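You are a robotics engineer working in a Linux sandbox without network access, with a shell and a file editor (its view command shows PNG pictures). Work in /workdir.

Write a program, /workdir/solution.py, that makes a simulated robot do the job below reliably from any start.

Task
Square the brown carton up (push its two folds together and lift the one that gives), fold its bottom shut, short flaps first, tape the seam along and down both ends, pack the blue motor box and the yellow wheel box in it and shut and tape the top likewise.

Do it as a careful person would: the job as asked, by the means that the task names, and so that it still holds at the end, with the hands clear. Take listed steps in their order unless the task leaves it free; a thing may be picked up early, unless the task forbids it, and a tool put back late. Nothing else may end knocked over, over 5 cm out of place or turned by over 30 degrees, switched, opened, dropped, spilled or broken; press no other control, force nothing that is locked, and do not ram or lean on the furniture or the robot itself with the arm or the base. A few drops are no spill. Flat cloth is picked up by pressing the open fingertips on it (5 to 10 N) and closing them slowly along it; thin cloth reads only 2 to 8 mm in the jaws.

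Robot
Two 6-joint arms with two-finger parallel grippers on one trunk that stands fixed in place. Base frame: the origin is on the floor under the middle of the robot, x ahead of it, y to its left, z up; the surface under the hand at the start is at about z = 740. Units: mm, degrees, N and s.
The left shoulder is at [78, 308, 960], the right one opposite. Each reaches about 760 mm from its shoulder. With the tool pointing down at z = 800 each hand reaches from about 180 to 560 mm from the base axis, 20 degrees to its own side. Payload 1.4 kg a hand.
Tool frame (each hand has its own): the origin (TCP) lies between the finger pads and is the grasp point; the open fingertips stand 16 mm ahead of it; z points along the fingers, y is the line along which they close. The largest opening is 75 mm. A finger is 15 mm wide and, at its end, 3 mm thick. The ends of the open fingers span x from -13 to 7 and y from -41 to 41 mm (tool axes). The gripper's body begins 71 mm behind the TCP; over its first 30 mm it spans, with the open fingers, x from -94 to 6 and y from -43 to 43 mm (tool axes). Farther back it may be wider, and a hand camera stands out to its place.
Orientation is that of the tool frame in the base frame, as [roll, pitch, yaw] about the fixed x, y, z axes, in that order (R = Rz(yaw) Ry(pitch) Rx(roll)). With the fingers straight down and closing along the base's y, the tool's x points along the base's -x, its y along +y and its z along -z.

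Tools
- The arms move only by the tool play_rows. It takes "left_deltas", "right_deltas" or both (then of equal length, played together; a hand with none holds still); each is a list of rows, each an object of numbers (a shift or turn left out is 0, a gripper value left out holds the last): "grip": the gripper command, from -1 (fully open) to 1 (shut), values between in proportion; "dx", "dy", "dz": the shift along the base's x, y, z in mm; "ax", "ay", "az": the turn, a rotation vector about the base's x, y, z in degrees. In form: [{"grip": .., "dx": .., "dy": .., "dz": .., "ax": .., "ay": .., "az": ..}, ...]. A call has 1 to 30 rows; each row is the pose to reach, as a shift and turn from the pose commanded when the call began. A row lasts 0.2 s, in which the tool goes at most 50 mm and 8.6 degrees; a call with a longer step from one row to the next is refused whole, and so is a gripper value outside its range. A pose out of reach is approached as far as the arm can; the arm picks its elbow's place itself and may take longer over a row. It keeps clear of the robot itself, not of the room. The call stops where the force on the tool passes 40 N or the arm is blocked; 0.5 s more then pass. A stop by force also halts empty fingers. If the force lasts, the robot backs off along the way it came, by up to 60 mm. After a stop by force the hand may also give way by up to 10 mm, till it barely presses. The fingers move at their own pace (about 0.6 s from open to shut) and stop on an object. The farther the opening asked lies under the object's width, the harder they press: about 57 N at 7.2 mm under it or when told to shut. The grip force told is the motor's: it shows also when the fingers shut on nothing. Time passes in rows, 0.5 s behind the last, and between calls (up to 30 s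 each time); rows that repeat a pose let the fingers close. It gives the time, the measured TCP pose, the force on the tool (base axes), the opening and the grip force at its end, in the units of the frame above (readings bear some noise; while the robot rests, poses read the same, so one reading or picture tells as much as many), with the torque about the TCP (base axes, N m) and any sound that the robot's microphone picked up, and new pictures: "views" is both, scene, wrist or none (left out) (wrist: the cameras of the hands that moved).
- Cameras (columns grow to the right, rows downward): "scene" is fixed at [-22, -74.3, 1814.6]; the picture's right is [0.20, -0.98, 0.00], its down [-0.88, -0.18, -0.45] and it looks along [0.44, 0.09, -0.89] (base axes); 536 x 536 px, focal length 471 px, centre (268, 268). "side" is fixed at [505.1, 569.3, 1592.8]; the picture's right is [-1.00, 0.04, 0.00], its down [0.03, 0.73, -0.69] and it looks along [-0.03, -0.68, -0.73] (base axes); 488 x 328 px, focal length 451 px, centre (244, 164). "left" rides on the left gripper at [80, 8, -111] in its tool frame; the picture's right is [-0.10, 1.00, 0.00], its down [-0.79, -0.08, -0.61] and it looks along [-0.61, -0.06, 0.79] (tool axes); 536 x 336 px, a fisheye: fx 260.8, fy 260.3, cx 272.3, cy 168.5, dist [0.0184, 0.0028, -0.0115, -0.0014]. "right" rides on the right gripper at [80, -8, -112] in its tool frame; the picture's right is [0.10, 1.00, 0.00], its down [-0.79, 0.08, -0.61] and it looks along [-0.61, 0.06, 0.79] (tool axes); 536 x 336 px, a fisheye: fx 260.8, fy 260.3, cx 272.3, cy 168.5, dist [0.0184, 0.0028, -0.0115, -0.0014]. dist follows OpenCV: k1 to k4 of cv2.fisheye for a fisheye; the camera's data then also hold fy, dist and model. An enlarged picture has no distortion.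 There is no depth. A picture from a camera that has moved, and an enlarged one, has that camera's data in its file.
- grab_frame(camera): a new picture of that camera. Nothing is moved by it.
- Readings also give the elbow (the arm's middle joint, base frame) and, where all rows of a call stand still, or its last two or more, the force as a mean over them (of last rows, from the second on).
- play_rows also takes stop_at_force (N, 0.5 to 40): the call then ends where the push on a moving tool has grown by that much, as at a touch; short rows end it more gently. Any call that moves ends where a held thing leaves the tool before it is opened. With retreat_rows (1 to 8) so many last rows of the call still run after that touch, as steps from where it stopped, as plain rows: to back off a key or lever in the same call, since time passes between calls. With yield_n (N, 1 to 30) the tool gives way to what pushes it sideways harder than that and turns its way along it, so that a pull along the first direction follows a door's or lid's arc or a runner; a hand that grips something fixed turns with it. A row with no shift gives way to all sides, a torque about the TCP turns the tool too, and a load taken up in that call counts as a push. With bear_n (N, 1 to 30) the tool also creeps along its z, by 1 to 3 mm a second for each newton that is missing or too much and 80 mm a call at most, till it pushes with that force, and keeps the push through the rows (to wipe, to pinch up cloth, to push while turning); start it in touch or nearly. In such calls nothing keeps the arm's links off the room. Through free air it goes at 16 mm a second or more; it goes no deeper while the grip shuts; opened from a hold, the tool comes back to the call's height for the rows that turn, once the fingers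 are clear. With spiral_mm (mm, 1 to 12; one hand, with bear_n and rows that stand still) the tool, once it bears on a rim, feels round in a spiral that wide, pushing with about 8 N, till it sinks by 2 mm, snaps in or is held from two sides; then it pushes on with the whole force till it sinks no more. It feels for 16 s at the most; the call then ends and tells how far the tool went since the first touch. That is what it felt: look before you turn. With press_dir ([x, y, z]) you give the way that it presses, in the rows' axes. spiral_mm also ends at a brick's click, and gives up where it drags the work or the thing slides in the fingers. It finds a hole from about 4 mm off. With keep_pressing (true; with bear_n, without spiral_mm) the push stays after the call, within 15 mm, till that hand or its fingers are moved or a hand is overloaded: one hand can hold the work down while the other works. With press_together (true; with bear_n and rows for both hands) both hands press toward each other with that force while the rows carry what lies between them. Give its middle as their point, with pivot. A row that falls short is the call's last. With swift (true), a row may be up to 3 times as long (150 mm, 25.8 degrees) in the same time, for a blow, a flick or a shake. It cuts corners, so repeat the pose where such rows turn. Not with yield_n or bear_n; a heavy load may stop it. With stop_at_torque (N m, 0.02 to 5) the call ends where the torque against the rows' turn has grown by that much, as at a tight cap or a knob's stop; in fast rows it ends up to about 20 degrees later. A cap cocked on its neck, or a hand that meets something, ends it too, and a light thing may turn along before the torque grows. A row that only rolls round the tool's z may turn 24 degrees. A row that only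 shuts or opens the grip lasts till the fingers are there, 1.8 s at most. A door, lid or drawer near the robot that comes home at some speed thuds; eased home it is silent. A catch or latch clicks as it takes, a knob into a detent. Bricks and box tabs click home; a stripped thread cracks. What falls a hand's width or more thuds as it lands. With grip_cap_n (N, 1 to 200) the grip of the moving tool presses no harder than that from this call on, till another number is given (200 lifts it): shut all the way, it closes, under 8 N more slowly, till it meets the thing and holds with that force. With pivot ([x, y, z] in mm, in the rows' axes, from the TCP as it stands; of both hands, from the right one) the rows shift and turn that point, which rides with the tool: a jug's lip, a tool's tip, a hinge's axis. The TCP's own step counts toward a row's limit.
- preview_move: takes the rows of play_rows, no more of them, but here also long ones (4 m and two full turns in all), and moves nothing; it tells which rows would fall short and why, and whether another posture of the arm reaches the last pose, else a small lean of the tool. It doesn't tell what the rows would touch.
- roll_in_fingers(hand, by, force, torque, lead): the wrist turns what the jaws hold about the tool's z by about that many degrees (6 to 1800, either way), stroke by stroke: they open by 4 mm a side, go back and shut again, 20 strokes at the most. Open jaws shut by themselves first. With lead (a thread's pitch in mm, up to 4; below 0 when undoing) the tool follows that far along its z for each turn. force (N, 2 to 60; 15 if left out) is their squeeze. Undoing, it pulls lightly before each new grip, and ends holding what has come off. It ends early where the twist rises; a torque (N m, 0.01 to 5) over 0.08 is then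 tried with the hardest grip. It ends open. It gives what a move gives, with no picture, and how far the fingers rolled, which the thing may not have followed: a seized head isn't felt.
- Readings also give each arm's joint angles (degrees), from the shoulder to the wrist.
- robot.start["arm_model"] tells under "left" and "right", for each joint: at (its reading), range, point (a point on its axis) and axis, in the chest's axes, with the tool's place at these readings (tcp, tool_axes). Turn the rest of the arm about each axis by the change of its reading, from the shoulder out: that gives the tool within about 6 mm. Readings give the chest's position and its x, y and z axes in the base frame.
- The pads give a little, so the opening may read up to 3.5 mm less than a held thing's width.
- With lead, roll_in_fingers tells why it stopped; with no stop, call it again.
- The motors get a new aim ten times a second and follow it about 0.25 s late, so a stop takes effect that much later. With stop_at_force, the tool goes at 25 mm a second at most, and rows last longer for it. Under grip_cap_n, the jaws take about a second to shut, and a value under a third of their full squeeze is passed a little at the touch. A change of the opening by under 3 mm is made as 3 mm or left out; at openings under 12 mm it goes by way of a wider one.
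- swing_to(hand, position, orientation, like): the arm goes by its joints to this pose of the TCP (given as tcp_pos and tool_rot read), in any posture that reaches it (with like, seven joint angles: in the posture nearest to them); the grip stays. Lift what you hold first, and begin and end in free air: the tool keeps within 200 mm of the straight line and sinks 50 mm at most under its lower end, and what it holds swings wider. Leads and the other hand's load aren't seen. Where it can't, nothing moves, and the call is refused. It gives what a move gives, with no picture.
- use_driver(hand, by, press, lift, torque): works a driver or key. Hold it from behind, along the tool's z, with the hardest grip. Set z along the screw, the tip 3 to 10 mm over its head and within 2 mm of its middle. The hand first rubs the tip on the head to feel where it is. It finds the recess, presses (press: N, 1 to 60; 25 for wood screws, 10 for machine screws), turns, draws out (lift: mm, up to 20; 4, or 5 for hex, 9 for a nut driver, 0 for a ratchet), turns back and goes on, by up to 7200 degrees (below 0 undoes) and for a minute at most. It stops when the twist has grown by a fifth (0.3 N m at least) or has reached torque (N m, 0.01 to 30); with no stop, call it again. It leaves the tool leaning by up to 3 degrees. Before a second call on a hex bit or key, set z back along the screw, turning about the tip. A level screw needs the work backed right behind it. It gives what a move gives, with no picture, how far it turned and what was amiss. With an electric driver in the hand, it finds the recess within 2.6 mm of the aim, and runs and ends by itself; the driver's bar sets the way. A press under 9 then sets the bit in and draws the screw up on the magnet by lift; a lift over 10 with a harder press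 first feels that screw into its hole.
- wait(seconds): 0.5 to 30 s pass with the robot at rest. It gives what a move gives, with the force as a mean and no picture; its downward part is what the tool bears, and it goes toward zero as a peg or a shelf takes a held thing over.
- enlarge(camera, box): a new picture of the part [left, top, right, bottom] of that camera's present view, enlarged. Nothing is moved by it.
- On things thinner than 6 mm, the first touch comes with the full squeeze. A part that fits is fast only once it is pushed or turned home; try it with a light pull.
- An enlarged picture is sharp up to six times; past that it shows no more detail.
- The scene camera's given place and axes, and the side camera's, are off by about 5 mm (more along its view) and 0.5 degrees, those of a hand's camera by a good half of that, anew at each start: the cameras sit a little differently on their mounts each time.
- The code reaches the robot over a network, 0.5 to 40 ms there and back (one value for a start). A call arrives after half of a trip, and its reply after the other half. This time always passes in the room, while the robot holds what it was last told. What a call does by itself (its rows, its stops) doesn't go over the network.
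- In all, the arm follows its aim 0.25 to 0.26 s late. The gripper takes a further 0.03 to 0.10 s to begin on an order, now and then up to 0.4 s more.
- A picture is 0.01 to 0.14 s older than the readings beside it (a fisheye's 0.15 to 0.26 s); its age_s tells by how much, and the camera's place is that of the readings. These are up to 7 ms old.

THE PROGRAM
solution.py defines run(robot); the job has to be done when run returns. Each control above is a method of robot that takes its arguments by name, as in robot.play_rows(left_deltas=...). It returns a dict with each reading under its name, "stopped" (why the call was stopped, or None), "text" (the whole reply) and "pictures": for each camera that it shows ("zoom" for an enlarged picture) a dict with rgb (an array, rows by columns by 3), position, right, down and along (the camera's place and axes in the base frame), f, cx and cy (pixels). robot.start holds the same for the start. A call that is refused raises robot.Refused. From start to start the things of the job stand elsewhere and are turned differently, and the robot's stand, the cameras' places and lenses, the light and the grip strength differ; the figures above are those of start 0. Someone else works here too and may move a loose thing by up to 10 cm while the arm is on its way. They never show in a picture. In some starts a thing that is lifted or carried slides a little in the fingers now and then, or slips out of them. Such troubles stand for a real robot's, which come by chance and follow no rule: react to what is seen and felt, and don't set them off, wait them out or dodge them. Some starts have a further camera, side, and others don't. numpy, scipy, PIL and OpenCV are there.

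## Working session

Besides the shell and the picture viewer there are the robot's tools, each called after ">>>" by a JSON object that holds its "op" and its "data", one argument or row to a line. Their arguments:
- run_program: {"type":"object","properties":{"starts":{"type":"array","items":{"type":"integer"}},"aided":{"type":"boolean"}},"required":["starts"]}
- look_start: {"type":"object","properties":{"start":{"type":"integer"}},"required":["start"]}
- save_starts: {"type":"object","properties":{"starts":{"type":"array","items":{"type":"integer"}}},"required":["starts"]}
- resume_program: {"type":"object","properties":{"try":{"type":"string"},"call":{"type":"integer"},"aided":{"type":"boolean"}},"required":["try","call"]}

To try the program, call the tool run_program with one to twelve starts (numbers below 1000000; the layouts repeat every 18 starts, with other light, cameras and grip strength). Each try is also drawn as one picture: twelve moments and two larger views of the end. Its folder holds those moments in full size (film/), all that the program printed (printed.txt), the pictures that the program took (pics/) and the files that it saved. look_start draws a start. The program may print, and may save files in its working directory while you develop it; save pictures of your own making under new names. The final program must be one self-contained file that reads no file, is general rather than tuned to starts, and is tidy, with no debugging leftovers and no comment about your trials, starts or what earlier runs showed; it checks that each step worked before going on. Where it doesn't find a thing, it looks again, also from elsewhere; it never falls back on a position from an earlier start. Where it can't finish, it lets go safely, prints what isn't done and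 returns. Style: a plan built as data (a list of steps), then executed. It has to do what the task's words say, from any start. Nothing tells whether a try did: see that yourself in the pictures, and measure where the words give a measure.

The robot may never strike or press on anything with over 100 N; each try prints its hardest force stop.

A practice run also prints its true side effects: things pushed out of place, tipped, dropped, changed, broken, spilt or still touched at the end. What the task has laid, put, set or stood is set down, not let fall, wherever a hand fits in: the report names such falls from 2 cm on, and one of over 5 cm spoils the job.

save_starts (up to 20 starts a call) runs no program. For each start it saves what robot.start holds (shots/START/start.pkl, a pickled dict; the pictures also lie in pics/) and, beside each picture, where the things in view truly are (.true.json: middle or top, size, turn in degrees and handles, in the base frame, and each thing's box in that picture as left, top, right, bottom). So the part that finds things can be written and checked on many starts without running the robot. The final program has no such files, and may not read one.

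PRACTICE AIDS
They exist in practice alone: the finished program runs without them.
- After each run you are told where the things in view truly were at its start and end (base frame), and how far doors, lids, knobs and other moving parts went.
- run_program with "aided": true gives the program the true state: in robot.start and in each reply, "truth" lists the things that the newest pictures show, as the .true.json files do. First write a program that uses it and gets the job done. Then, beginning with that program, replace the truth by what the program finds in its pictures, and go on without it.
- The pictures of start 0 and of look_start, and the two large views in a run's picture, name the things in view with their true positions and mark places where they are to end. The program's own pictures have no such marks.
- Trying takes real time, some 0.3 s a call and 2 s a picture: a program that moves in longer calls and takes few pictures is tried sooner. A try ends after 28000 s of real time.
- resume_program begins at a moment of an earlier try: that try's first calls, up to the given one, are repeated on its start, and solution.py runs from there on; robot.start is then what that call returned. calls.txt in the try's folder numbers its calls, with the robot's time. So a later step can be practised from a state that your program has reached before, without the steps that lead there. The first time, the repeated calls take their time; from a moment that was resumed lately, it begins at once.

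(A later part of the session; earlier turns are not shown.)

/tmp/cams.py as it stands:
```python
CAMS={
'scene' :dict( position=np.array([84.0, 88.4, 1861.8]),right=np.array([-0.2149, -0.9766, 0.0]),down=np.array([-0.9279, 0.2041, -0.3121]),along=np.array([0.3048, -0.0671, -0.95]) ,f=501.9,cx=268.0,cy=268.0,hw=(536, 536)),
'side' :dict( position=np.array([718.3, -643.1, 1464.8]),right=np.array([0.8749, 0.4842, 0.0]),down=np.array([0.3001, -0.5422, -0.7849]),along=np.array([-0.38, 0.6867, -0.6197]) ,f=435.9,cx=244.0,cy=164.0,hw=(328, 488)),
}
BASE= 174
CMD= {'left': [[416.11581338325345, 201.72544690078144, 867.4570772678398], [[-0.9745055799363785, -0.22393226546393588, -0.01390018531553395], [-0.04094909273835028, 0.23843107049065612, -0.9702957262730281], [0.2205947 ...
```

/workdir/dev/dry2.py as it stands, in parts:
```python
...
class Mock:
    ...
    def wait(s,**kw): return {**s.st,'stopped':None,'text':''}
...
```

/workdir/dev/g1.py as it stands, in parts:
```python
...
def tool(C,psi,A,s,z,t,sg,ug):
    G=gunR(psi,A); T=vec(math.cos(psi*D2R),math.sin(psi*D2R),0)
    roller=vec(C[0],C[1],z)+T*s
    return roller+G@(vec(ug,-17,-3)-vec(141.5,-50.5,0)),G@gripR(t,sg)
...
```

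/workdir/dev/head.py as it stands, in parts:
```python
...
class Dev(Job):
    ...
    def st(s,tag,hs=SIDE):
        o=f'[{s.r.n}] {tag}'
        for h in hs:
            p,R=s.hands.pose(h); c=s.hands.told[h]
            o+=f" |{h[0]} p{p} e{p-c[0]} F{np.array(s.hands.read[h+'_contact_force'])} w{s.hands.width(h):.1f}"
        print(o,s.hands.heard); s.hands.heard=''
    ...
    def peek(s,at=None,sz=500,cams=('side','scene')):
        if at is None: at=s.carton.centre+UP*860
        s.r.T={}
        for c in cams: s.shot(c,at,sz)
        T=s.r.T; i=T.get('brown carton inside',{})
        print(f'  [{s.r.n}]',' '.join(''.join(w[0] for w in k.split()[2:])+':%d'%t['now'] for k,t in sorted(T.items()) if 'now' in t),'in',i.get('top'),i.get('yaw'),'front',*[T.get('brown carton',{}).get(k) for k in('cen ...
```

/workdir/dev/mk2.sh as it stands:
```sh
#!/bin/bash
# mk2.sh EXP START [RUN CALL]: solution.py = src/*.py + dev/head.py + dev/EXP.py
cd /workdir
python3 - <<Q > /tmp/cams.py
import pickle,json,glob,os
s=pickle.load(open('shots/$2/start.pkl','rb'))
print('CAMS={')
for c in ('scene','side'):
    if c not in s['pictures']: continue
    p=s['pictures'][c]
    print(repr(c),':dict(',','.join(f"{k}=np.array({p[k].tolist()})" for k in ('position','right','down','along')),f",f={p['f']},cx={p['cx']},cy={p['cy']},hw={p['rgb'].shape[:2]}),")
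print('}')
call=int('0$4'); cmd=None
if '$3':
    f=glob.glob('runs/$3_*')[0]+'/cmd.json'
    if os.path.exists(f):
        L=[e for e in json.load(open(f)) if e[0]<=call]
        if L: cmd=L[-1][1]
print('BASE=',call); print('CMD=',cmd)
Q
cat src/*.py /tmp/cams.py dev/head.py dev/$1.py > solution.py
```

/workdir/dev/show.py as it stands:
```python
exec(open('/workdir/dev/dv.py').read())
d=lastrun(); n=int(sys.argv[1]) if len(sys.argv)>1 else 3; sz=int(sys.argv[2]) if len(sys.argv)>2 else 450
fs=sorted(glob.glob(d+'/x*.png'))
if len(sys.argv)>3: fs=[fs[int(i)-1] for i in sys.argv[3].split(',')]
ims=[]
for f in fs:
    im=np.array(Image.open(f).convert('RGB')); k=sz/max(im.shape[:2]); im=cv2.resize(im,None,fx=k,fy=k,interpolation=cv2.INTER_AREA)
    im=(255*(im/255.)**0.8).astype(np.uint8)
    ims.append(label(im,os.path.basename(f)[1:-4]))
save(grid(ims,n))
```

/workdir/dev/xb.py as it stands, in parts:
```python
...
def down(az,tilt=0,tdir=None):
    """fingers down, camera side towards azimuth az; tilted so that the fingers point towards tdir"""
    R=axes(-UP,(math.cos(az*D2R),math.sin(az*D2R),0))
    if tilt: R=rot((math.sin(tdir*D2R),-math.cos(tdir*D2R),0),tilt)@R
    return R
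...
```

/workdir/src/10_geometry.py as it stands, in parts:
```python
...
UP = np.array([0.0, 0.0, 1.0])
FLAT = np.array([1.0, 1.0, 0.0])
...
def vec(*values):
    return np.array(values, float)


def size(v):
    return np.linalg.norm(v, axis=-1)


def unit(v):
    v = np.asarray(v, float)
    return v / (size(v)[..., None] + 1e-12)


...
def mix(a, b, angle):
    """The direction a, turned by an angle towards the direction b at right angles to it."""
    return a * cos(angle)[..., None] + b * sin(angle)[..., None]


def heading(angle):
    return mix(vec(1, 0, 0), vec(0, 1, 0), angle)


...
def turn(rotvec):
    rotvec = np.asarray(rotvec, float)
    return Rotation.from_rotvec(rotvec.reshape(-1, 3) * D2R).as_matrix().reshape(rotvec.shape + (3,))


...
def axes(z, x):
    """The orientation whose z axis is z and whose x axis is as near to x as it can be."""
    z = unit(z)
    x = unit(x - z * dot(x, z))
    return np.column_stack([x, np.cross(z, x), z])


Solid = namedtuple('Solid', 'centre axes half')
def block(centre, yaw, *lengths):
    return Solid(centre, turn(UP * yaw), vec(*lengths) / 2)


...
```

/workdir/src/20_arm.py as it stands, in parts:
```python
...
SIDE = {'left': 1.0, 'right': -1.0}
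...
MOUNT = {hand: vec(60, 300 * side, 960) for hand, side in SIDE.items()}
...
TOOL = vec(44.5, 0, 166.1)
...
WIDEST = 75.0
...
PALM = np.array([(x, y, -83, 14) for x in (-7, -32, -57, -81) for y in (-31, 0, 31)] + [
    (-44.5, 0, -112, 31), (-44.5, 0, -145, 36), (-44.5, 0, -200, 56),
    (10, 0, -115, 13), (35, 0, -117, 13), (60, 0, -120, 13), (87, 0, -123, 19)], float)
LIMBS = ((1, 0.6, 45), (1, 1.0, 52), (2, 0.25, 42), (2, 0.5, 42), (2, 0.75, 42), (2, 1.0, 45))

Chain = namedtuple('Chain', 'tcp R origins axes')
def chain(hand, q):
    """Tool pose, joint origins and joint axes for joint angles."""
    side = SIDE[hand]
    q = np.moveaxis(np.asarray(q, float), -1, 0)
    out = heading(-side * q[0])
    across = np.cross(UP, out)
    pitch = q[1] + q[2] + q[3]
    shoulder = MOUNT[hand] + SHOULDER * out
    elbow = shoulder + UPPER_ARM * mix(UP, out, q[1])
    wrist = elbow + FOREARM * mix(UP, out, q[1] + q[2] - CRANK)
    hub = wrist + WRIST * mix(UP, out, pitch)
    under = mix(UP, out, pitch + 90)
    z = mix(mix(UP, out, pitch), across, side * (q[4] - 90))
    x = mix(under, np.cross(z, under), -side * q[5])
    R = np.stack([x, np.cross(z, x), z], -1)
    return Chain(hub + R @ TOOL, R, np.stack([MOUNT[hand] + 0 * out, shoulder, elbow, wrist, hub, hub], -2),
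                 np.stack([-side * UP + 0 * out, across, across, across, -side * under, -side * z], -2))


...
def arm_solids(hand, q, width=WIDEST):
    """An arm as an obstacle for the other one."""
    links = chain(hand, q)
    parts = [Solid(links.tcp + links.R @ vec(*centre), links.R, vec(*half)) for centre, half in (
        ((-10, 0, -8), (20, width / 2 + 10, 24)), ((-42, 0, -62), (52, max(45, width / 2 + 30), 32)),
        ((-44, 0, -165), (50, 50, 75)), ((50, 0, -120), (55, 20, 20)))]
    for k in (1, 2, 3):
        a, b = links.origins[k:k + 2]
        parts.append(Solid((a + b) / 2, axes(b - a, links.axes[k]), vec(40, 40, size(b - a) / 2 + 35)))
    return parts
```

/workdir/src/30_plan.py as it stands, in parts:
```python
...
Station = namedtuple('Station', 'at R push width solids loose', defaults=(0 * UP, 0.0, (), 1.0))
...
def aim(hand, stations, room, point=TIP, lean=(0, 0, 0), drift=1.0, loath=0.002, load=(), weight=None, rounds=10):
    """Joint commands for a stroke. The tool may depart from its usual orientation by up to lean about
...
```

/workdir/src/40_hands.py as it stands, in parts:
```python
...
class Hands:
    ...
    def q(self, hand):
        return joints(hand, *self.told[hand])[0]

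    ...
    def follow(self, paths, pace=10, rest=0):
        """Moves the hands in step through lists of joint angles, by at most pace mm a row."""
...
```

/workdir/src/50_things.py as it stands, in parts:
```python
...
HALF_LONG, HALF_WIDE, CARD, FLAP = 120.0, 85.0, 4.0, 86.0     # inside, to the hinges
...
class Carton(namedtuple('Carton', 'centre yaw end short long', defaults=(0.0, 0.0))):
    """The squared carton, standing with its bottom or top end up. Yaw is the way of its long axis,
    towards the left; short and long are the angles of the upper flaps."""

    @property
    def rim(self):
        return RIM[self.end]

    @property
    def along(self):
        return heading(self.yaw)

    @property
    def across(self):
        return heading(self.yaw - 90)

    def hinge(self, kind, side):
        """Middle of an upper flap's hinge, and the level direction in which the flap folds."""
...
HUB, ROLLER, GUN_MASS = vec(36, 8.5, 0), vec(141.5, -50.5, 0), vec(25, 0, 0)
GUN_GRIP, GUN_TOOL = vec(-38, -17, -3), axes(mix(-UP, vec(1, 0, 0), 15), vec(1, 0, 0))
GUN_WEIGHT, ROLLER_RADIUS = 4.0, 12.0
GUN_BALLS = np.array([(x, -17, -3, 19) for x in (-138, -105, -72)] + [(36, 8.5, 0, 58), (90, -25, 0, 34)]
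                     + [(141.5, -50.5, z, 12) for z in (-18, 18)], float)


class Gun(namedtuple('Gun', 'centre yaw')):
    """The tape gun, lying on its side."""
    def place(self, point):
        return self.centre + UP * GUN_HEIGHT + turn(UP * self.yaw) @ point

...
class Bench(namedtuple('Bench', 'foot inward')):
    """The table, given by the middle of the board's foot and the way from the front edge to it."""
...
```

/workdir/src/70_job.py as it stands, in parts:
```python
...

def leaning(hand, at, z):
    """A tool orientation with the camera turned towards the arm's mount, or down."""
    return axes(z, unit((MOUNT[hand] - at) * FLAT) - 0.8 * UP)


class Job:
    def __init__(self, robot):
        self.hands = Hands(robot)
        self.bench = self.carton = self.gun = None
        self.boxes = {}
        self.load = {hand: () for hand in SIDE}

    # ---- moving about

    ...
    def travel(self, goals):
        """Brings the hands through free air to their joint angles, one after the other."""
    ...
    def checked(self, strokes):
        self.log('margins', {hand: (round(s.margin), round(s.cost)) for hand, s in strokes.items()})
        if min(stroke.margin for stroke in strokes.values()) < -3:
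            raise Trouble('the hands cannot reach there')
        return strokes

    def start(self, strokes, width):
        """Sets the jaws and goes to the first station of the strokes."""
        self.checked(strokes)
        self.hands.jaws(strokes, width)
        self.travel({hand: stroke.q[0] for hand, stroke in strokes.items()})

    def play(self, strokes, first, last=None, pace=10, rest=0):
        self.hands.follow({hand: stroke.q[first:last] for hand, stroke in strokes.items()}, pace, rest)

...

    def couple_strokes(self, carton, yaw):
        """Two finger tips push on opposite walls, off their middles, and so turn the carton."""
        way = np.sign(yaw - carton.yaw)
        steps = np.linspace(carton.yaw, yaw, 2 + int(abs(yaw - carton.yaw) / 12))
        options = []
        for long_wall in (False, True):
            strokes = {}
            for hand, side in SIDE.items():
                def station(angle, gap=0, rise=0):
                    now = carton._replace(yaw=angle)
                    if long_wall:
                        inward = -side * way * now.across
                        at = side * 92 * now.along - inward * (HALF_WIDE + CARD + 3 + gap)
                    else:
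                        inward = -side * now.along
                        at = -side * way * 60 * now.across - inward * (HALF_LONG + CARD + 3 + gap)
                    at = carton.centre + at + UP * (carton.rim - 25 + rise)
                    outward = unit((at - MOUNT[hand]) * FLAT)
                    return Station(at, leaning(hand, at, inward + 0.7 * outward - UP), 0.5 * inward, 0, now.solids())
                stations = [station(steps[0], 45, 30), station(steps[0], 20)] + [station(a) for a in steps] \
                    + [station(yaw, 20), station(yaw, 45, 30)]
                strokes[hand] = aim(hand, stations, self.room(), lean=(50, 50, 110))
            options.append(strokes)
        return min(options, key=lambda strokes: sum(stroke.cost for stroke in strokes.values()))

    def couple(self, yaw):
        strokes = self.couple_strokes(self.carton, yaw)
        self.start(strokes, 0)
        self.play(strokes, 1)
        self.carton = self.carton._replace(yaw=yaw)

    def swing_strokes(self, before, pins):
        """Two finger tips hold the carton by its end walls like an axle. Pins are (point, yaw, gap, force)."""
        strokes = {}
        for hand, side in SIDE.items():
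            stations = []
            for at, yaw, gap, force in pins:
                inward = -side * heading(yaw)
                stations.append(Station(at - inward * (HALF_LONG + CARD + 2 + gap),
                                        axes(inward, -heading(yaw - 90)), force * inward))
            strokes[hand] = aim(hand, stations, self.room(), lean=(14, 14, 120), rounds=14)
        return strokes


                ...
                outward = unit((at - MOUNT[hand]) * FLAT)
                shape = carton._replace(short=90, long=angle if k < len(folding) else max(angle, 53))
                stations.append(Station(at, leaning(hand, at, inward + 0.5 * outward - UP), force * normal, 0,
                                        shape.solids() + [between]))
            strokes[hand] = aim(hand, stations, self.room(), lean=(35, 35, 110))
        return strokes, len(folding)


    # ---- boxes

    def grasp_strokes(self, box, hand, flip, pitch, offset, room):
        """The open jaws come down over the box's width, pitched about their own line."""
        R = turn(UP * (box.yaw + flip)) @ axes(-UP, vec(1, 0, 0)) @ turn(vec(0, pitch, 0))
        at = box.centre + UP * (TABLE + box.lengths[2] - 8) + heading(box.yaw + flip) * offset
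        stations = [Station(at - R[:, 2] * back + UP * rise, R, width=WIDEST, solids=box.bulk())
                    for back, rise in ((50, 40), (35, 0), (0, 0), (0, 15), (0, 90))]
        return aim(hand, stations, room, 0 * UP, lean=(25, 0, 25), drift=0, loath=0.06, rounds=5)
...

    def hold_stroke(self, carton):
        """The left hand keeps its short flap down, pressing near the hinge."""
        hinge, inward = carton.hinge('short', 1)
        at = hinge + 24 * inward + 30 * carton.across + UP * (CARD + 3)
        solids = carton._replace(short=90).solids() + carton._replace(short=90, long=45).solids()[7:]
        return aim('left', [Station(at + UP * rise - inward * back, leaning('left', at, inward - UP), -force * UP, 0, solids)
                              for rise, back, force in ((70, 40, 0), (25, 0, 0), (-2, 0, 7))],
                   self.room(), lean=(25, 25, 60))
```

View /workdir/v/a.png

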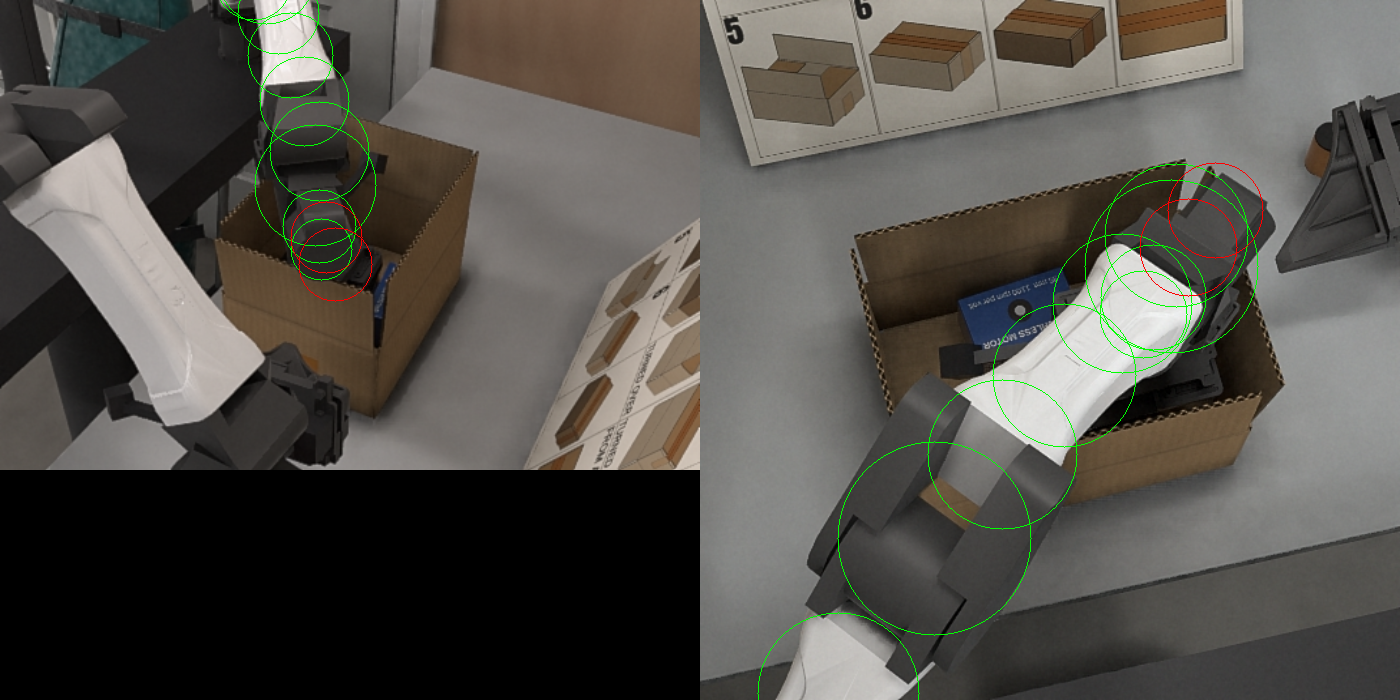

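```bash
cd /workdir; python3 - <<'E'
import re
p='src/20_arm.py'; s=open(p).read()
s=s.replace("(-44.5, 0, -112, 31), (-44.5, 0, -145, 36), (-44.5, 0, -200, 56),","(-44.5, 0, -112, 31), (-44.5, 0, -140, 32),")
s=s.replace("LIMBS = ((1, 0.6, 45), (1, 1.0, 52), (2, 0.25, 42), (2, 0.5, 42), (2, 0.75, 42), (2, 1.0, 45))",
"# The arm as balls: after which joint, how far towards the next one, radius.\nLIMBS = ((1, 0.6, 45), (1, 1.0, 52), (2, 0.25, 42), (2, 0.5, 42), (2, 0.75, 42), (2, 1.0, 45),\n         (3, 0.5, 42), (4, 0.0, 35), (4, 0.5, 34), (4, 1.0, 36))")
s=s.replace("    return Chain(hub + R @ TOOL, R, np.stack([MOUNT[hand] + 0 * out, shoulder, elbow, wrist, hub, hub], -2),",
"    motor = hub - 72 * under\n    return Chain(hub + R @ TOOL, R, np.stack([MOUNT[hand] + 0 * out, shoulder, elbow, wrist, motor, hub], -2),")
s=s.replace("""        ((-44, 0, -165), (50, 50, 75)), ((50, 0, -120), (55, 20, 20)))]
    for k in (1, 2, 3):
        a, b = links.origins[k:k + 2]
        parts.append(Solid((a + b) / 2, axes(b - a, links.axes[k]), vec(40, 40, size(b - a) / 2 + 35)))""",
"""        ((-44, 0, -135), (32, 32, 45)), ((50, 0, -120), (55, 20, 20)))]
    for k in (1, 2, 3, 4):
        a, b = links.origins[k:k + 2]
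        parts.append(Solid((a + b) / 2, axes(b - a, links.axes[3]), vec(38, 38, size(b - a) / 2 + 32)))""")
open(p,'w').write(s)
E
git init -q 2>/dev/null; printf 'runs\nshots\npics\nv\nstart0\n' > .gitignore; git add -A >/dev/null 2>&1; git -c user.name=me -c user.email=a@b commit -qm wip; 
cat > src/60_strokes.py <<'E'
# ------------------------------------------------------------------------------------------ strokes
# Each function plans one manipulation for the things as they stand, and moves nothing.

def leaning(hand, at, z):
    """A tool orientation with the camera turned towards the arm's mount, or down."""
    return axes(z, unit((MOUNT[hand] - at) * FLAT) - 0.8 * UP)


def outward(hand, at):
    return unit((at - MOUNT[hand]) * FLAT)


def total(strokes):
    return sum(stroke.cost for stroke in strokes.values())


def couple_strokes(room, carton, yaw):
    """Two finger tips push on opposite walls, off their middles, and so turn the carton."""
    way = np.sign(yaw - carton.yaw)
    steps = np.linspace(carton.yaw, yaw, 2 + int(abs(yaw - carton.yaw) / 12))

    def station(hand, long_wall, angle, gap=0, rise=0):
        now, side = carton._replace(yaw=angle), SIDE[hand]
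        if long_wall:
            inward = -side * way * now.across
            at = side * 92 * now.along - inward * (HALF_WIDE + CARD + 3 + gap)
        else:
            inward = -side * now.along
            at = -side * way * 60 * now.across - inward * (HALF_LONG + CARD + 3 + gap)
        at = carton.centre + at + UP * (carton.rim - 25 + rise)
        return Station(at, leaning(hand, at, inward + 0.7 * outward(hand, at) - UP), 0.5 * inward, 0, now.solids())

    moves = [(steps[0], 45, 30), (steps[0], 20)] + [(angle,) for angle in steps] + [(yaw, 20), (yaw, 45, 30)]
    return min(({hand: aim(hand, [station(hand, long_wall, *move) for move in moves], room, lean=(50, 50, 110))
                 for hand in SIDE} for long_wall in (False, True)), key=total)


def swing_strokes(room, pins):
    """Two finger tips hold the carton by its end walls like an axle. Pins are (point, yaw, gap, force)."""
    strokes = {}
    for hand, side in SIDE.items():
        stations = []
        for at, yaw, gap, force in pins:
            inward = -side * heading(yaw)
            stations.append(Station(at - inward * (HALF_LONG + CARD + 2 + gap),
                                    axes(inward, -heading(yaw - 90)), force * inward))
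        strokes[hand] = aim(hand, stations, room, lean=(14, 14, 120), rounds=14)
    return strokes


# Angle of the flap, distance from the hinge, gap, force, tilt of the tool.
SHORT_FOLD = [(0, 125, 25, 0, 25), (0, 68, 14, 0, 25), (0, 68, 0, 0, 25), (15, 68, 0, 2.5, 25), (30, 68, 0, 2.5, 25),
              (45, 66, 0, 2.5, 25), (60, 62, 0, 2.5, 25), (75, 58, 0, 3, 25), (90, 52, 0, 3, 25),
              (107, 48, 0, 4, 20), (125, 48, 0, 5, 10), (143, 48, 0, 6, 5)]
SHORT_LEAVE = [(107, 48, 0, 0, 20), (70, 55, 0, 0, 25), (25, 115, 0, 0, 25)]


def short_strokes(room, carton):
    """The edge of one pad folds each short flap in, and on past level so that it stays there.
    At the top the boxes lie under the left one, which therefore stops sooner."""
    strokes = {}
    for hand, side in SIDE.items():
        hinge, inward = carton.hinge('short', side)
        stations = []
        for k, (angle, reach, gap, force, tilt) in enumerate(SHORT_FOLD + SHORT_LEAVE):
            if carton.end == 'top' and hand == 'left' and angle > 115:
                angle, force, tilt = 115, 5, 15
            normal = mix(UP, inward, angle + 90)
            at = hinge + reach * mix(UP, inward, angle) - (CARD + gap) * normal - 18 * carton.across
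            pitch = np.interp(at[2] - carton.rim, (0, 70), (0, 15))
            R = axes(mix(mix(-UP, inward, tilt), carton.across, pitch), -carton.across)
            shape = carton._replace(short=angle if k < len(SHORT_FOLD) else max(angle, 85))
            stations.append(Station(at, R, force * normal, 40, shape.solids()))
        strokes[hand] = aim(hand, stations, room, vec(0, 20 * side, 16), lean=(14, 25, 25))
    return strokes


LONG_FOLD = [(0, 70, 55, 0), (0, 60, 20, 0), (0, 60, 0, 0), (15, 60, 0, 3), (30, 60, 0, 3), (45, 60, 0, 3),
             (60, 60, 0, 3), (75, 60, 0, 3), (92, 55, 0, 5)]
LONG_LEAVE = [(60, 60, 0, 0), (35, 80, 0, 0), (10, 100, 30, 0)]


def long_stroke(room, carton, hand, shift=0):
    """Shut finger tips fold a long flap in, and keep to their own side of the seam."""
    between = block(carton.centre + UP * (carton.rim + 330), carton.yaw, 500, 10, 500)
    hinge, inward = carton.hinge('long', SIDE[hand])
    stations = []
    for k, (angle, reach, gap, force) in enumerate(LONG_FOLD + LONG_LEAVE):
        normal = mix(UP, inward, angle + 90)
        at = hinge + reach * mix(UP, inward, angle) - (CARD + 3 + gap) * normal + shift * carton.along
        shape = carton._replace(short=90, long=angle if k < len(LONG_FOLD) else max(angle, 53))
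        stations.append(Station(at, leaning(hand, at, inward + 0.5 * outward(hand, at) - UP), force * normal, 0,
                                shape.solids() + [between]))
    return aim(hand, stations, room, lean=(35, 35, 110))


def hold_stroke(room, carton):
    """The left hand keeps its short flap down, pressing near the hinge."""
    hinge, inward = carton.hinge('short', 1)
    at = hinge + 24 * inward + 30 * carton.across + UP * (CARD + 3)
    solids = carton._replace(short=90).solids() + carton._replace(short=90, long=45).solids()[7:]
    return aim('left', [Station(at + UP * rise - inward * back, leaning('left', at, inward - UP), -force * UP, 0, solids)
                        for rise, back, force in ((70, 40, 0), (25, 0, 0), (-2, 0, 7))], room, lean=(25, 25, 60))


def steady_strokes(room, carton):
    """The left hand holds the long flaps down for taping: first with a finger on each flap, then,
    once the tape holds the far half, with shut fingers beside the seam."""
    def stations(moves, across, swing, pitch, width):
        R = axes(mix(-UP, -mix(carton.along, carton.across, swing), pitch), -UP)
        return [Station(carton.lid + s * carton.along + across * carton.across + rise * UP, R, -force * UP, width)
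                for s, rise, force in moves]

    point = vec(7, 0, 16)
    return (aim('left', stations([(30, 90, 0), (30, 40, 2), (30, 0, 5), (30, 0, 18), (30, 0, 3), (35, 25, 0)],
                                 0, 0, 55, WIDEST), room, point, lean=(0, 8, 0), drift=0, rounds=4),
            aim('left', stations([(30, 25, 0), (10, 0, 2), (10, 0, 18), (10, 0, 0), (20, 60, 0)],
                                 68, 45, 65, 0), room, point, lean=(12, 12, 15), drift=0, rounds=5))


# The roller's way: place along the seam, height over the lid, direction of the surface (0 far wall,
# 90 lid, 180 near wall), force, attitude of the gun, pull, distance of the roller's axle.
TAPE_FAR = [(-160, -30, 0, 0, 355, 0, 12), (-144, -60, 0, 0, 356, 0, 12), (-124, -60, 0, 0, 356, 0, 12),
            (-124, -60, 0, 5, 356, 0, 12), (-124, -8, 0, 5, 356, 1, 12)] \
    + [(-116, -8, k, 5 + k / 45, 356 - k / 15, 1, 20) for k in range(15, 91, 15)] \
    + [(-70, 0, 90, 7, 347, 1, 12), (-25, 0, 90, 7, 345, 1, 12)]
TAPE_NEAR = [(40, 0, 90, 7, 332, 1, 12), (105, 0, 90, 7, 320, 1, 12), (116, 0, 90, 4, 318, 1, 12),
             (138, 0, 90, 4, 316, 1, 12), (124, -16, 180, 0, 315, 1, 12), (124, -16, 180, 5, 315, 1, 12),
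             (124, -62, 180, 5, 314, 1, 12)]
TAPE_CUT = [(124, -62, 180, 5, 326, 0, 12), (124, -62, 180, 5, 336, 0, 12), (124, -62, 180, 0, 336, 0, 12),
            (150, -50, 180, 0, 332, 0, 12), (160, 20, 180, 0, 330, 0, 12)]


def tape_stroke(room, carton):
    """The gun rolls the tape up the far wall, along the seam and down the near wall, and tilts to cut."""
    along, axle = carton.along, -carton.across
    stations = []
    for s, z, surface, force, attitude, pull, radius in TAPE_FAR + TAPE_NEAR + TAPE_CUT:
        normal, head = mix(-along, UP, surface), mix(-UP, along, attitude)
        R = np.column_stack([head, np.cross(axle, head), axle]) @ GUN_TOOL
        stations.append(Station(carton.lid + s * along + z * UP + radius * normal, R,
                                pull * mix(UP, along, surface) - force * normal, GUN_WIDTH))
    return aim('right', stations, room, in_hand(ROLLER), load=GUN_LOAD, weight=(in_hand(GUN_MASS), GUN_WEIGHT))


def gun_stroke(room, gun, held):
    """The right hand comes down on the gun's handle, or rises from it with the gun."""
    R = turn(UP * gun.yaw) @ GUN_TOOL
    return aim('right', [Station(gun.place(GUN_GRIP) + UP * rise, R, width=45) for rise in (70, 12, 0)], room, 0 * UP,
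               weight=(in_hand(GUN_MASS), GUN_WEIGHT) if held else None)


E
python3 - <<'E'
p='/workdir/src/50_things.py'; s=open(p).read()
s=s.replace("""    @property
    def along(self):""","""    @property
    def lid(self):
        return self.centre + UP * (self.rim + 2 * CARD)

    @property
    def along(self):""")
s=s.replace("""GUN_WEIGHT, ROLLER_RADIUS = 4.0, 12.0
GUN_BALLS = np.array([(x, -17, -3, 19) for x in (-138, -105, -72)] + [(36, 8.5, 0, 58), (90, -25, 0, 34)]
                     + [(141.5, -50.5, z, 12) for z in (-18, 18)], float)
""",'''GUN_WEIGHT, GUN_WIDTH = 4.0, 22.0


def in_hand(point):
    """A point of the held gun in the tool frame."""
    return (point - GUN_GRIP) @ GUN_TOOL


GUN_LOAD = np.array([(*in_hand(vec(x, y, z)), r) for x, y, z, r in (
    (-138, -17, -3, 19), (-105, -17, -3, 19), (-72, -17, -3, 19), (36, 8.5, 0, 56), (90, -25, 0, 34),
    (141.5, -50.5, -18, 12), (141.5, -50.5, 18, 12))])
''')
open(p,'w').write(s)
p='/workdir/src/70_job.py'; s=open(p).read()
a=s.index('def leaning'); b=s.index('class Job'); s=s[:a]+s[b:]
a=s.index('    def couple_strokes'); b=s.index('    def couple(self'); s=s[:a]+s[b:]
a=s.index('    def swing_strokes'); b=s.index('    # ---- boxes'); s=s[:a]+s[b:]
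a=s.index('    def hold_stroke'); s=s[:a]
s=s.replace('self.couple_strokes(self.carton, yaw)','couple_strokes(self.room(), self.carton, yaw)')
open(p,'w').write(s)
E
cat > dev/f4.py <<'E'
def run(robot):
    j=Dev(robot); H=j.hands
    j.bench=Bench(vec(683,0,0),vec(1,0,0)); c=j.carton=Carton(vec(407,1,0),159,'top',68); j.gun=Gun(vec(480,-388,0),88)
    room=j.room(); n=len(LONG_FOLD)
    hold={'left':hold_stroke(room,c)}; R={'right':long_stroke(room,c,'right',-30)}; L={'left':long_stroke(room,c,'left',0)}
    j.start({**hold,**R},0); j.play(hold,1,pace=8); j.st('hold'); j.peek()
    j.play(R,1,n,pace=8); j.st('right'); j.peek()
    H.follow({'left':hold['left'].q[1::-1]},15); j.travel({'left':j.checked(L)['left'].q[0]}); j.peek()
    j.play(L,1,n,pace=8); j.st('left'); j.peek()
    H.wait(10); j.play({**L,**R},n,pace=15); j.peek()
E
bash dev/mk2.sh f4 9 048 220; python3 dev/dry2.py
```

```text
   margins {'left': (15, 1), 'right': (12, 3)}
   route 44
   margins {'left': (13, 3)}
   route 42
dry ok 1 sbash: git: command not found
```

>>> {"op": "resume_program", "data": {
  "try": "048_start9",
  "call": 220,
  "aided": true
}}

```text
start 9: the program crashed; ended at 484 s after 14 calls; force stops 1, the hardest at 45 N; side effects: carton back top is still touched; carton front top is still touched; picture: runs/049_start9/film.png
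truly, at the start (base frame, mm): blue motor box middle [545.0, 365.0, 764.0], turned -132.0 degrees; brown carton inside top [385.0, 85.0, 828.0], turned -90.0 degrees; yellow wheel box middle [311.0, 380.0, 760.0], turned 75.0 degrees; red tape gun middle [454.0, -346.0, 769.0], turned 10.0 degrees; brown carton right bottom flap middle [340.0, -120.0, 745.0], turned to -0.0 degrees (shut 90.0, open 0.0); brown carton right wall middle [430.0, -120.0, 745.0], turned to 2.0 degrees (shut 90.0, open 0.0); brown carton back bottom flap middle [336.0, -85.0, 752.0], turned to 0.0 degrees (shut 90.0, open 0.0); brown carton back wall middle [430.0, -85.0, 752.0], turned to 178.0 degrees (shut 90.0, open 0.0); brown carton right top flap middle [520.0, -120.0, 745.0], turned to -0.0 degrees (shut 90.0, open 0.0); brown carton back top flap middle [524.0, -85.0, 752.0], turned to 0.0 degrees (shut 90.0, open 0.0)
truly, at the end (base frame, mm): brown carton middle [430.0, 124.0, 792.0], turned 0.0 degrees; blue motor box middle [420.0, 91.0, 770.0], turned -175.0 degrees; brown carton inside top [431.0, 38.0, 748.0], turned 0.0 degrees; yellow wheel box middle [433.0, 31.0, 765.0], turned 8.0 degrees; brown carton back top flap middle [427.0, -47.0, 886.0], turned to 2.6 degrees (shut 90.0, open 0.0); brown carton back wall middle [427.0, -49.0, 792.0], turned to 88.7 degrees (shut 90.0, open 0.0); brown carton front top flap middle [430.0, 117.0, 886.0], turned to 9.8 degrees (shut 90.0, open 0.0); brown carton right top flap middle [508.0, 39.0, 842.0], turned to 86.0 degrees (shut 90.0, open 0.0); brown carton left top flap middle [347.0, 36.0, 855.0], turned to 68.3 degrees (shut 90.0, open 0.0); brown carton back bottom flap middle [427.0, -6.0, 742.0], turned to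 90.0 degrees (shut 90.0, open 0.0); brown carton front bottom flap middle [430.0, 81.0, 742.0], turned to 90.0 degrees (shut 90.0, open 0.0); brown carton right wall middle [551.0, 38.0, 792.0], turned to 91.3 degrees (shut 90.0, open 0.0); brown carton right bottom flap middle [507.0, 39.0, 745.0], turned to 89.7 degrees (shut 90.0, open 0.0); brown carton left bottom flap middle [350.0, 36.0, 745.0], turned to 89.7 degrees (shut 90.0, open 0.0); brown carton left wall middle [307.0, 37.0, 792.0], turned to 91.3 degrees (shut 90.0, open 0.0); leaflet middle [729.0, 0.0, 873.0], turned -90.0 degrees
truly, parts that move: brown carton right bottom flap turns from 90 (shut) to 0 (open) degrees: -0 at the start, -0 to 89.9 on the way, 89.7 at the end; brown carton right wall turns from 90 (shut) to 0 (open) degrees: 2 at the start, 2 to 91.3 on the way, 91.3 at the end; brown carton back bottom flap turns from 90 (shut) to 0 (open) degrees: 0 at the start, 0 to 90.1 on the way, 90 at the end; brown carton back wall turns from 90 (shut) to 0 (open) degrees: 178 at the start, 88.7 to 178 on the way, 88.7 at the end; brown carton right top flap turns from 90 (shut) to 0 (open) degrees: -0 at the start, -7.7 to 142.1 on the way, 86 at the end; brown carton back top flap turns from 90 (shut) to 0 (open) degrees: 0 at the start, 0 to 2.6 on the way, 2.6 at the end; brown carton left top flap turns from 90 (shut) to 0 (open) degrees: 1 at the start, 0.9 to 113.7 on the way, 68.3 at the end; brown carton left wall turns from 90 (shut) to 0 (open) degrees: 89.3 at the start, 89.3 to 91.3 on the way, 91.3 at the end
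   margins {'left': (15, 1), 'right': (12, 3)}
   route 44
[224] hold |l p[318.5  67.6 849.7] e[ 4.9 -5.3  3.6] F[-2.5  2.6  7.5] w0.0 |r p[ 380.2 -158.2  920.8] e[ 1.2 -0.9  2.2] F[1.1 1.2 1.3] w0.0 
  [226] bbf:90 btf:1 bw:90 fbf:90 ftf:0 lbf:89 ltf:104 lw:89 rbf:89 rtf:86 rw:89 in [407.0, 1.0, 748.0] -21.0 front [438.0, 82.0, 792.0] 90 ('b', [417.0, 57.0, 770.0], 162.0) ('y', [408.0, -9.0, 765.0], -14.0)
[227] right |l p[320.2  71.1 849.9] e[ 6.6 -1.8  3.8] F[0.3 1.8 6. ] w0.0 |r p[411.3 -55.6 846.1] e[ 0.8 -2.8  1.9] F[-4.4 -1.8  0.6] w0.0 
  [229] bbf:90 btf:1 bw:90 fbf:90 ftf:0 lbf:89 ltf:103 lw:89 rbf:89 rtf:86 rw:89 in [426.0, 45.0, 748.0] 1.0 front [424.0, 131.0, 792.0] 90 ('b', [414.0, 100.0, 770.0], -175.0) ('y', [431.0, 36.0, 765.0], 9.0)
   margins {'left': (13, 3)}
   route 42
  [233] bbf:90 btf:1 bw:90 fbf:90 ftf:3 lbf:89 ltf:68 lw:89 rbf:89 rtf:86 rw:89 in [426.0, 45.0, 748.0] 1.0 front [424.0, 131.0, 792.0] 90 ('b', [414.0, 100.0, 770.0], -175.0) ('y', [431.0, 36.0, 765.0], 9.0)
Traceback (most recent call last):
  File "solution.py", line 800, in run
    j.play(L,1,n,pace=8); j.st('left'); j.peek()
    ~~~~~~^^^^^^^^^^^^^^
  File "solution.py", line 660, in play
    self.hands.follow({hand: stroke.q[first:last] for hand, stroke in strokes.items()}, pace, rest)
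    ~~~~~~~~~~~~~~~~~^^^^^^^^^^^^^^^^^^^^^^^^^^^^^^^^^^^^^^^^^^^^^^^^^^^^^^^^^^^^^^^^^^^^^^^^^^^^^^
  File "solution.py", line 341, in follow
    self.send({hand: poses[1:] + poses[-1:] * rest for hand, poses in rows.items()})
    ~~~~~~~~~^^^^^^^^^^^^^^^^^^^^^^^^^^^^^^^^^^^^^^^^^^^^^^^^^^^^^^^^^^^^^^^^^^^^^^^
  File "solution.py", line 768, in wrapped
    try: send(*a,**k)
         ~~~~^^^^^^^^
  File "solution.py", line 326, in send
    raise Trouble(reply['stopped'] or 'a pose was out of reach')
<run_path>.Trouble: stopped in row 22 (left hand): the force on the tool passed its limit at 45 N (the readings are from after the stop); the commanded pose is now the measured one
```

```bash
cd /workdir; python3 - <<'E'
p='src/60_strokes.py'; s=open(p).read()
a=s.index('def hold_stroke'); b=s.index('def steady_strokes')
s=s[:a]+'''def hold_stroke(room, carton):
    """One left finger keeps its short flap down near the hinge; the other braces the carton from outside."""
    hinge, inward = carton.hinge('short', 1)
    at = hinge + 24 * inward + 55 * carton.across + UP * CARD
    R = axes(mix(-UP, inward, 45), -UP)
    return aim('left', [Station(at + UP * rise - inward * back, R, -force * UP, 45)
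                        for rise, back, force in ((110, 70, 0), (35, 20, 0), (18, 0, 0), (-2, 0, 8))],
               room, vec(7, -24, 16), lean=(0, 15, 0), drift=0, rounds=4)


'''+s[b:]
s=s.replace("def long_stroke(room, carton, hand, shift=0):","def long_stroke(room, carton, hand, shift=0):")
s=s.replace("(75, 60, 0, 3), (92, 55, 0, 5)]","(75, 60, 0, 3), (92, 55, 0, 5), (92, 55, 0, 12)]")
s=s.replace("(143, 48, 0, 6, 5)]","(140, 48, 0, 6, 5), (152, 48, 0, 6, 0)]")
open(p,'w').write(s)
E
cat > dev/f4.py <<'E'
def run(robot):
    j=Dev(robot); H=j.hands
    j.bench=Bench(vec(683,0,0),vec(1,0,0)); c=j.carton=Carton(vec(407,1,0),159,'top',68); j.gun=Gun(vec(480,-388,0),88)
    room=j.room(); n=len(LONG_FOLD)
    hold={'left':hold_stroke(room,c)}; R={'right':long_stroke(room,c,'right',70)}; L={'left':long_stroke(room,c,'left',60)}
    j.start(hold,45); j.start(R,0); j.play(hold,1,pace=8); j.st('hold'); j.peek()
    j.play(R,1,n,pace=8); j.st('right'); j.peek()
    H.follow({'left':hold['left'].q[2::-1]},15); j.start(L,0)
    j.play(L,1,n-1,pace=8); j.st('left'); j.peek()
    H.wait(10); j.play({**L,**R},n,pace=15); j.peek()
E
bash dev/mk2.sh f4 9 048 220; python3 dev/dry2.py
```

```text
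   margins {'left': (36, 2)}
   route 47
   margins {'right': (12, 5)}
   route 46
   margins {'left': (13, 3)}
   route 46
dry ok 1 s
```

>>> {"op": "resume_program", "data": {
  "try": "048_start9",
  "call": 220,
  "aided": true
}}

```text
start 9: the program crashed; ended at 490 s after 14 calls; force stops 1, the hardest at 43 N; side effects: carton back top is still touched; carton front top is still touched; picture: runs/050_start9/film.png
truly, at the start (base frame, mm): blue motor box middle [545.0, 365.0, 764.0], turned -132.0 degrees; brown carton inside top [385.0, 85.0, 828.0], turned -90.0 degrees; yellow wheel box middle [311.0, 380.0, 760.0], turned 75.0 degrees; red tape gun middle [454.0, -346.0, 769.0], turned 10.0 degrees; brown carton right bottom flap middle [340.0, -120.0, 745.0], turned to -0.0 degrees (shut 90.0, open 0.0); brown carton right wall middle [430.0, -120.0, 745.0], turned to 2.0 degrees (shut 90.0, open 0.0); brown carton back bottom flap middle [336.0, -85.0, 752.0], turned to 0.0 degrees (shut 90.0, open 0.0); brown carton back wall middle [430.0, -85.0, 752.0], turned to 178.0 degrees (shut 90.0, open 0.0); brown carton right top flap middle [520.0, -120.0, 745.0], turned to -0.0 degrees (shut 90.0, open 0.0); brown carton back top flap middle [524.0, -85.0, 752.0], turned to 0.0 degrees (shut 90.0, open 0.0)
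truly, at the end (base frame, mm): brown carton middle [433.0, 140.0, 792.0], turned -12.0 degrees; blue motor box middle [414.0, 111.0, 770.0], turned 173.0 degrees; brown carton inside top [415.0, 55.0, 748.0], turned -12.0 degrees; yellow wheel box middle [417.0, 46.0, 765.0], turned -5.0 degrees; brown carton left top flap middle [335.0, 72.0, 855.0], turned to 68.1 degrees (shut 90.0, open 0.0); brown carton front top flap middle [432.0, 136.0, 886.0], turned to 5.7 degrees (shut 90.0, open 0.0); brown carton back wall middle [397.0, -30.0, 792.0], turned to 90.3 degrees (shut 90.0, open 0.0); brown carton back top flap middle [398.0, -25.0, 886.0], turned to 6.9 degrees (shut 90.0, open 0.0); brown carton right top flap middle [492.0, 38.0, 843.0], turned to 85.5 degrees (shut 90.0, open 0.0); brown carton left wall middle [296.0, 80.0, 792.0], turned to 89.7 degrees (shut 90.0, open 0.0); brown carton left bottom flap middle [338.0, 71.0, 745.0], turned to 89.7 degrees (shut 90.0, open 0.0); brown carton back bottom flap middle [406.0, 12.0, 742.0], turned to 90.0 degrees (shut 90.0, open 0.0); brown carton front bottom flap middle [424.0, 98.0, 742.0], turned to 90.0 degrees (shut 90.0, open 0.0); brown carton right bottom flap middle [492.0, 38.0, 745.0], turned to 89.7 degrees (shut 90.0, open 0.0); brown carton right wall middle [534.0, 29.0, 792.0], turned to 89.7 degrees (shut 90.0, open 0.0); leaflet middle [729.0, 0.0, 873.0], turned -90.0 degrees
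truly, parts that move: brown carton right bottom flap turns from 90 (shut) to 0 (open) degrees: -0 at the start, -0 to 89.7 on the way, 89.7 at the end; brown carton right wall turns from 90 (shut) to 0 (open) degrees: 2 at the start, 2 to 89.7 on the way, 89.7 at the end; brown carton back bottom flap turns from 90 (shut) to 0 (open) degrees: 0 at the start, 0 to 90 on the way, 90 at the end; brown carton back wall turns from 90 (shut) to 0 (open) degrees: 178 at the start, 90.3 to 178 on the way, 90.3 at the end; brown carton right top flap turns from 90 (shut) to 0 (open) degrees: -0 at the start, -0 to 86 on the way, 85.5 at the end; brown carton back top flap turns from 90 (shut) to 0 (open) degrees: 0 at the start, 0 to 6.9 on the way, 6.9 at the end; brown carton front top flap turns from 90 (shut) to 0 (open) degrees: -0.9 at the start, -0.9 to 5.7 on the way, 5.7 at the end; brown carton left top flap turns from 90 (shut) to 0 (open) degrees: 68 at the start, 68 to 99.6 on the way, 68.1 at the end
   margins {'left': (36, 2)}
   route 47
   margins {'right': (12, 5)}
   route 46
[225] hold |l p[335.5 116.7 852.6] e[ 7.  -5.5  6.8] F[-4.   2.3 15.1] w45.3 |r p[ 286.6 -121.7  922.8] e[ 1.3 -1.2  2.9] F[ 2.2 -0.1 -1. ] w0.0 
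  [227] bbf:90 btf:1 bw:90 fbf:90 ftf:0 lbf:89 ltf:93 lw:89 rbf:89 rtf:86 rw:89 in [407.0, 1.0, 748.0] -21.0 front [438.0, 82.0, 792.0] 90 ('b', [417.0, 57.0, 770.0], 162.0) ('y', [408.0, -9.0, 765.0], -14.0)
[228] right |l p[343.9 135.8 852. ] e[15.4 13.6  6.2] F[4.5 7.  6.3] w45.9 |r p[315.4 -28.9 843.1] e[ 9.1  5.7 14.2] F[ -5.7 -17.2  27.6] w0.0 
  [230] bbf:90 btf:3 bw:90 fbf:90 ftf:4 lbf:89 ltf:99 lw:89 rbf:89 rtf:85 rw:89 in [424.0, 43.0, 748.0] -18.0 front [451.0, 125.0, 792.0] 90 ('b', [431.0, 100.0, 770.0], 166.0) ('y', [425.0, 33.0, 765.0], -11.0)
   margins {'left': (13, 3)}
   route 46
Traceback (most recent call last):
  File "solution.py", line 801, in run
    j.play(L,1,n-1,pace=8); j.st('left'); j.peek()
    ~~~~~~^^^^^^^^^^^^^^^^
  File "solution.py", line 661, in play
    self.hands.follow({hand: stroke.q[first:last] for hand, stroke in strokes.items()}, pace, rest)
    ~~~~~~~~~~~~~~~~~^^^^^^^^^^^^^^^^^^^^^^^^^^^^^^^^^^^^^^^^^^^^^^^^^^^^^^^^^^^^^^^^^^^^^^^^^^^^^^
  File "solution.py", line 341, in follow
    self.send({hand: poses[1:] + poses[-1:] * rest for hand, poses in rows.items()})
    ~~~~~~~~~^^^^^^^^^^^^^^^^^^^^^^^^^^^^^^^^^^^^^^^^^^^^^^^^^^^^^^^^^^^^^^^^^^^^^^^
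  File "solution.py", line 769, in wrapped
    try: send(*a,**k)
         ~~~~^^^^^^^^
  File "solution.py", line 326, in send
    raise Trouble(reply['stopped'] or 'a pose was out of reach')
<run_path>.Trouble: stopped in row 21 (left hand): the force on the tool passed its limit at 43 N (the readings are from after the stop); the commanded pose is now the measured one
```

```bash
cd /workdir; python3 dev/show.py 2 640; cat runs/031*/printed.txt | cut -c1-330; cat runs/045*/printed.txt | cut -c1-250
```

```text
b |l p[424.5  69.9 983.5] e[3.  5.3 0.6] r[ 1.4 -0.6  0.8] F[3.2 6.3 7. ] w0.0 |r p[424.7 -55.9 981.3] e[ 3.2 -9.3 -1.5] r[-2.1 -0.7 -1.1] F[-3.7 -6.7  3.4] w0.0 stops so far: 2, the hardest at 47 N
    bbf:38 btf:0 bw:90 fbf:40 ftf:0 lbf:86 ltf:1 lw:89 rbf:86 rtf:0 rw:89 [('brown carton', [438.0, 94.0, 876.0], -179.0, 90)]
b |l p[424.8  47.4 941. ] e[ 6.2 -3.7 11.2] r[-1.6 -1.8  0.4] F[-3.8  7.9  9.3] w0.0 |r p[424.4 -32.  939.8] e[ 6.   1.4 10.4] r[ 1.2 -1.7 -0.2] F[-0.6 -4.5  9.8] w0.0 stops so far: 2, the hardest at 47 N
    bbf:90 btf:0 bw:90 fbf:90 ftf:0 lbf:90 ltf:1 lw:89 rbf:90 rtf:0 rw:89 [('brown carton', [438.0, 95.0, 876.0], -179.0, 90)]
    bbf:45 btf:0 bw:90 fbf:45 ftf:0 lbf:87 ltf:1 lw:89 rbf:87 rtf:0 rw:89 [('brown carton', [438.0, 95.0, 876.0], -179.0, 90)]
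30
    bbf:53 btf:1 bw:90 fbf:53 ftf:0 lbf:87 ltf:1 lw:89 rbf:87 rtf:0 rw:89 [('brown carton', [438.0, 93.0, 876.0], -179.0, 90)]
30
    bbf:53 btf:0 bw:90 fbf:53 ftf:0 lbf:87 ltf:1 lw:89 rbf:87 rtf:0 rw:89 [('brown carton', [438.0, 94.0, 876.0], -179.0, 90)]
60
    bbf:53 btf:0 bw:90 fbf:53 ftf:0 lbf:87 ltf:0 lw:89 rbf:87 rtf:0 rw:89 [('brown carton', [439.0, 94.0, 876.0], -179.0, 90)]
120
    bbf:53 btf:1 bw:90 fbf:53 ftf:0 lbf:87 ltf:0 lw:89 rbf:87 rtf:0 rw:89 [('brown carton', [439.0, 93.0, 876.0], -179.0, 90)]
240
    bbf:53 btf:0 bw:90 fbf:53 ftf:0 lbf:87 ltf:0 lw:89 rbf:87 rtf:0 rw:89 [('brown carton', [440.0, 93.0, 876.0], -179.0, 90)]
   margins {'left': (12, 3), 'right': (14, 2)}
   route 49
  [181] bbf:90 btf:1 bw:90 fbf:90 ftf:0 lbf:89 ltf:105 lw:89 rbf:89 rtf:103 rw:89 in [389.0, 10.0, 748.0] -88.0 front [475.0, 13.0, 792.0] 90 ('b', [545.0, 365.0, 764.0], -132.0) ('y', [311.0, 380.0, 760.0], 75.0)
  [185] bbf:90 btf:1 bw:90 fbf:90 ftf:0 lbf:89 ltf:62 lw:89 rbf:89 rtf:61 rw:89 in [389.0, 10.0, 748.0] -88.0 front [475.0, 13.0, 792.0] 90 ('b', [545.0, 365.0, 764.0], -132.0) ('y', [311.0, 380.0, 760.0], 75.0)
   margins {'left': (5, 23), 'right': (5, 26)}
   route 37
  [192] bbf:90 btf:1 bw:90 fbf:90 ftf:0 lbf:89 ltf:62 lw:89 rbf:89 rtf:61 rw:89 in [385.0, 9.0, 748.0] -21.0 front [417.0, 90.0, 792.0] 90 ('b', [545.0, 365.0, 764.0], -132.0) ('y', [311.0, 380.0, 760.0], 75.0)
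   margins {'left': (13, 3), 'right': (12, 4)}
   route 52
  [198] bbf:90 btf:3 bw:90 fbf:90 ftf:3 lbf:89 ltf:62 lw:89 rbf:89 rtf:61 rw:89 in [387.0, 12.0, 748.0] -22.0 front [420.0, 92.0, 792.0] 90 ('b', [545.0, 365.0, 764.0], -132.0) ('y', [311.0, 380.0, 760.0], 75.0)
[199] 45 |l p[443.   81.3 888.7] e[38.5 20.  -8.7] F[11.  13.5  6.5] w0.0 |r p[337.  -70.5 867. ] e[-30.7 -27.8 -29.8] F[-11.5 -15.6   1.2] w0.0 
  [201] bbf:90 btf:4 bw:90 fbf:90 ftf:5 lbf:89 ltf:62 lw:89 rbf:89 rtf:61 rw:89 in [394.0, 8.0, 748.0] -33.0 front [441.0, 81.0, 792.0] 90 ('b', [545.0, 365.0, 764.0], -132.0) ('y', [311.0, 380.0, 760.0], 75.0)
Traceback (most recent call last):
  File "solution.py", line 641, in run
    s,n=j.long_strokes(j.carton); j.start(s,0); j.play(s,1,4,pace=8); j.peek(); j.play(s,4,6,pace=8); j.st('45'); j.peek(); j.play(s,6,n,pace=8); j.st('92'); j.peek()
                                                                                                                            ~~~~~~^^^^^^^^^^^^^^
  File "solution.py", line 491, in play
    self.hands.follow({hand: stroke.q[first:last] for hand, stroke in strokes.items()}, pace, rest)
    ~~~~~~~~~~~~~~~~~^^^^^^^^^^^^^^^^^^^^^^^^^^^^^^^^^^^^^^^^^^^^^^^^^^^^^^^^^^^^^^^^^^^^^^^^^^^^^^
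  File "solution.py", line 337, in follow
    self.send({hand: poses[1:] + poses[-1:] * rest for hand, poses in rows.items()})
    ~~~~~~~~~^^^^^^^^^^^^^^^^^^^^^^^^^^^^^^^^^^^^^^^^^^^^^^^^^^^^^^^^^^^^^^^^^^^^^^^
  File "solution.py", line 610, in wrapped
    try: send(*a,**k)
         ~~~~^^^^^^^^
  File "solution.py", line 322, in send
    raise Trouble(reply['stopped'] or 'a pose was out of reach')
<run_path>.Trouble: stopped in row 6 (right hand): the force on the tool passed its limit at 52 N (the readings are from after the stop); the commanded pose is now the measured one
```

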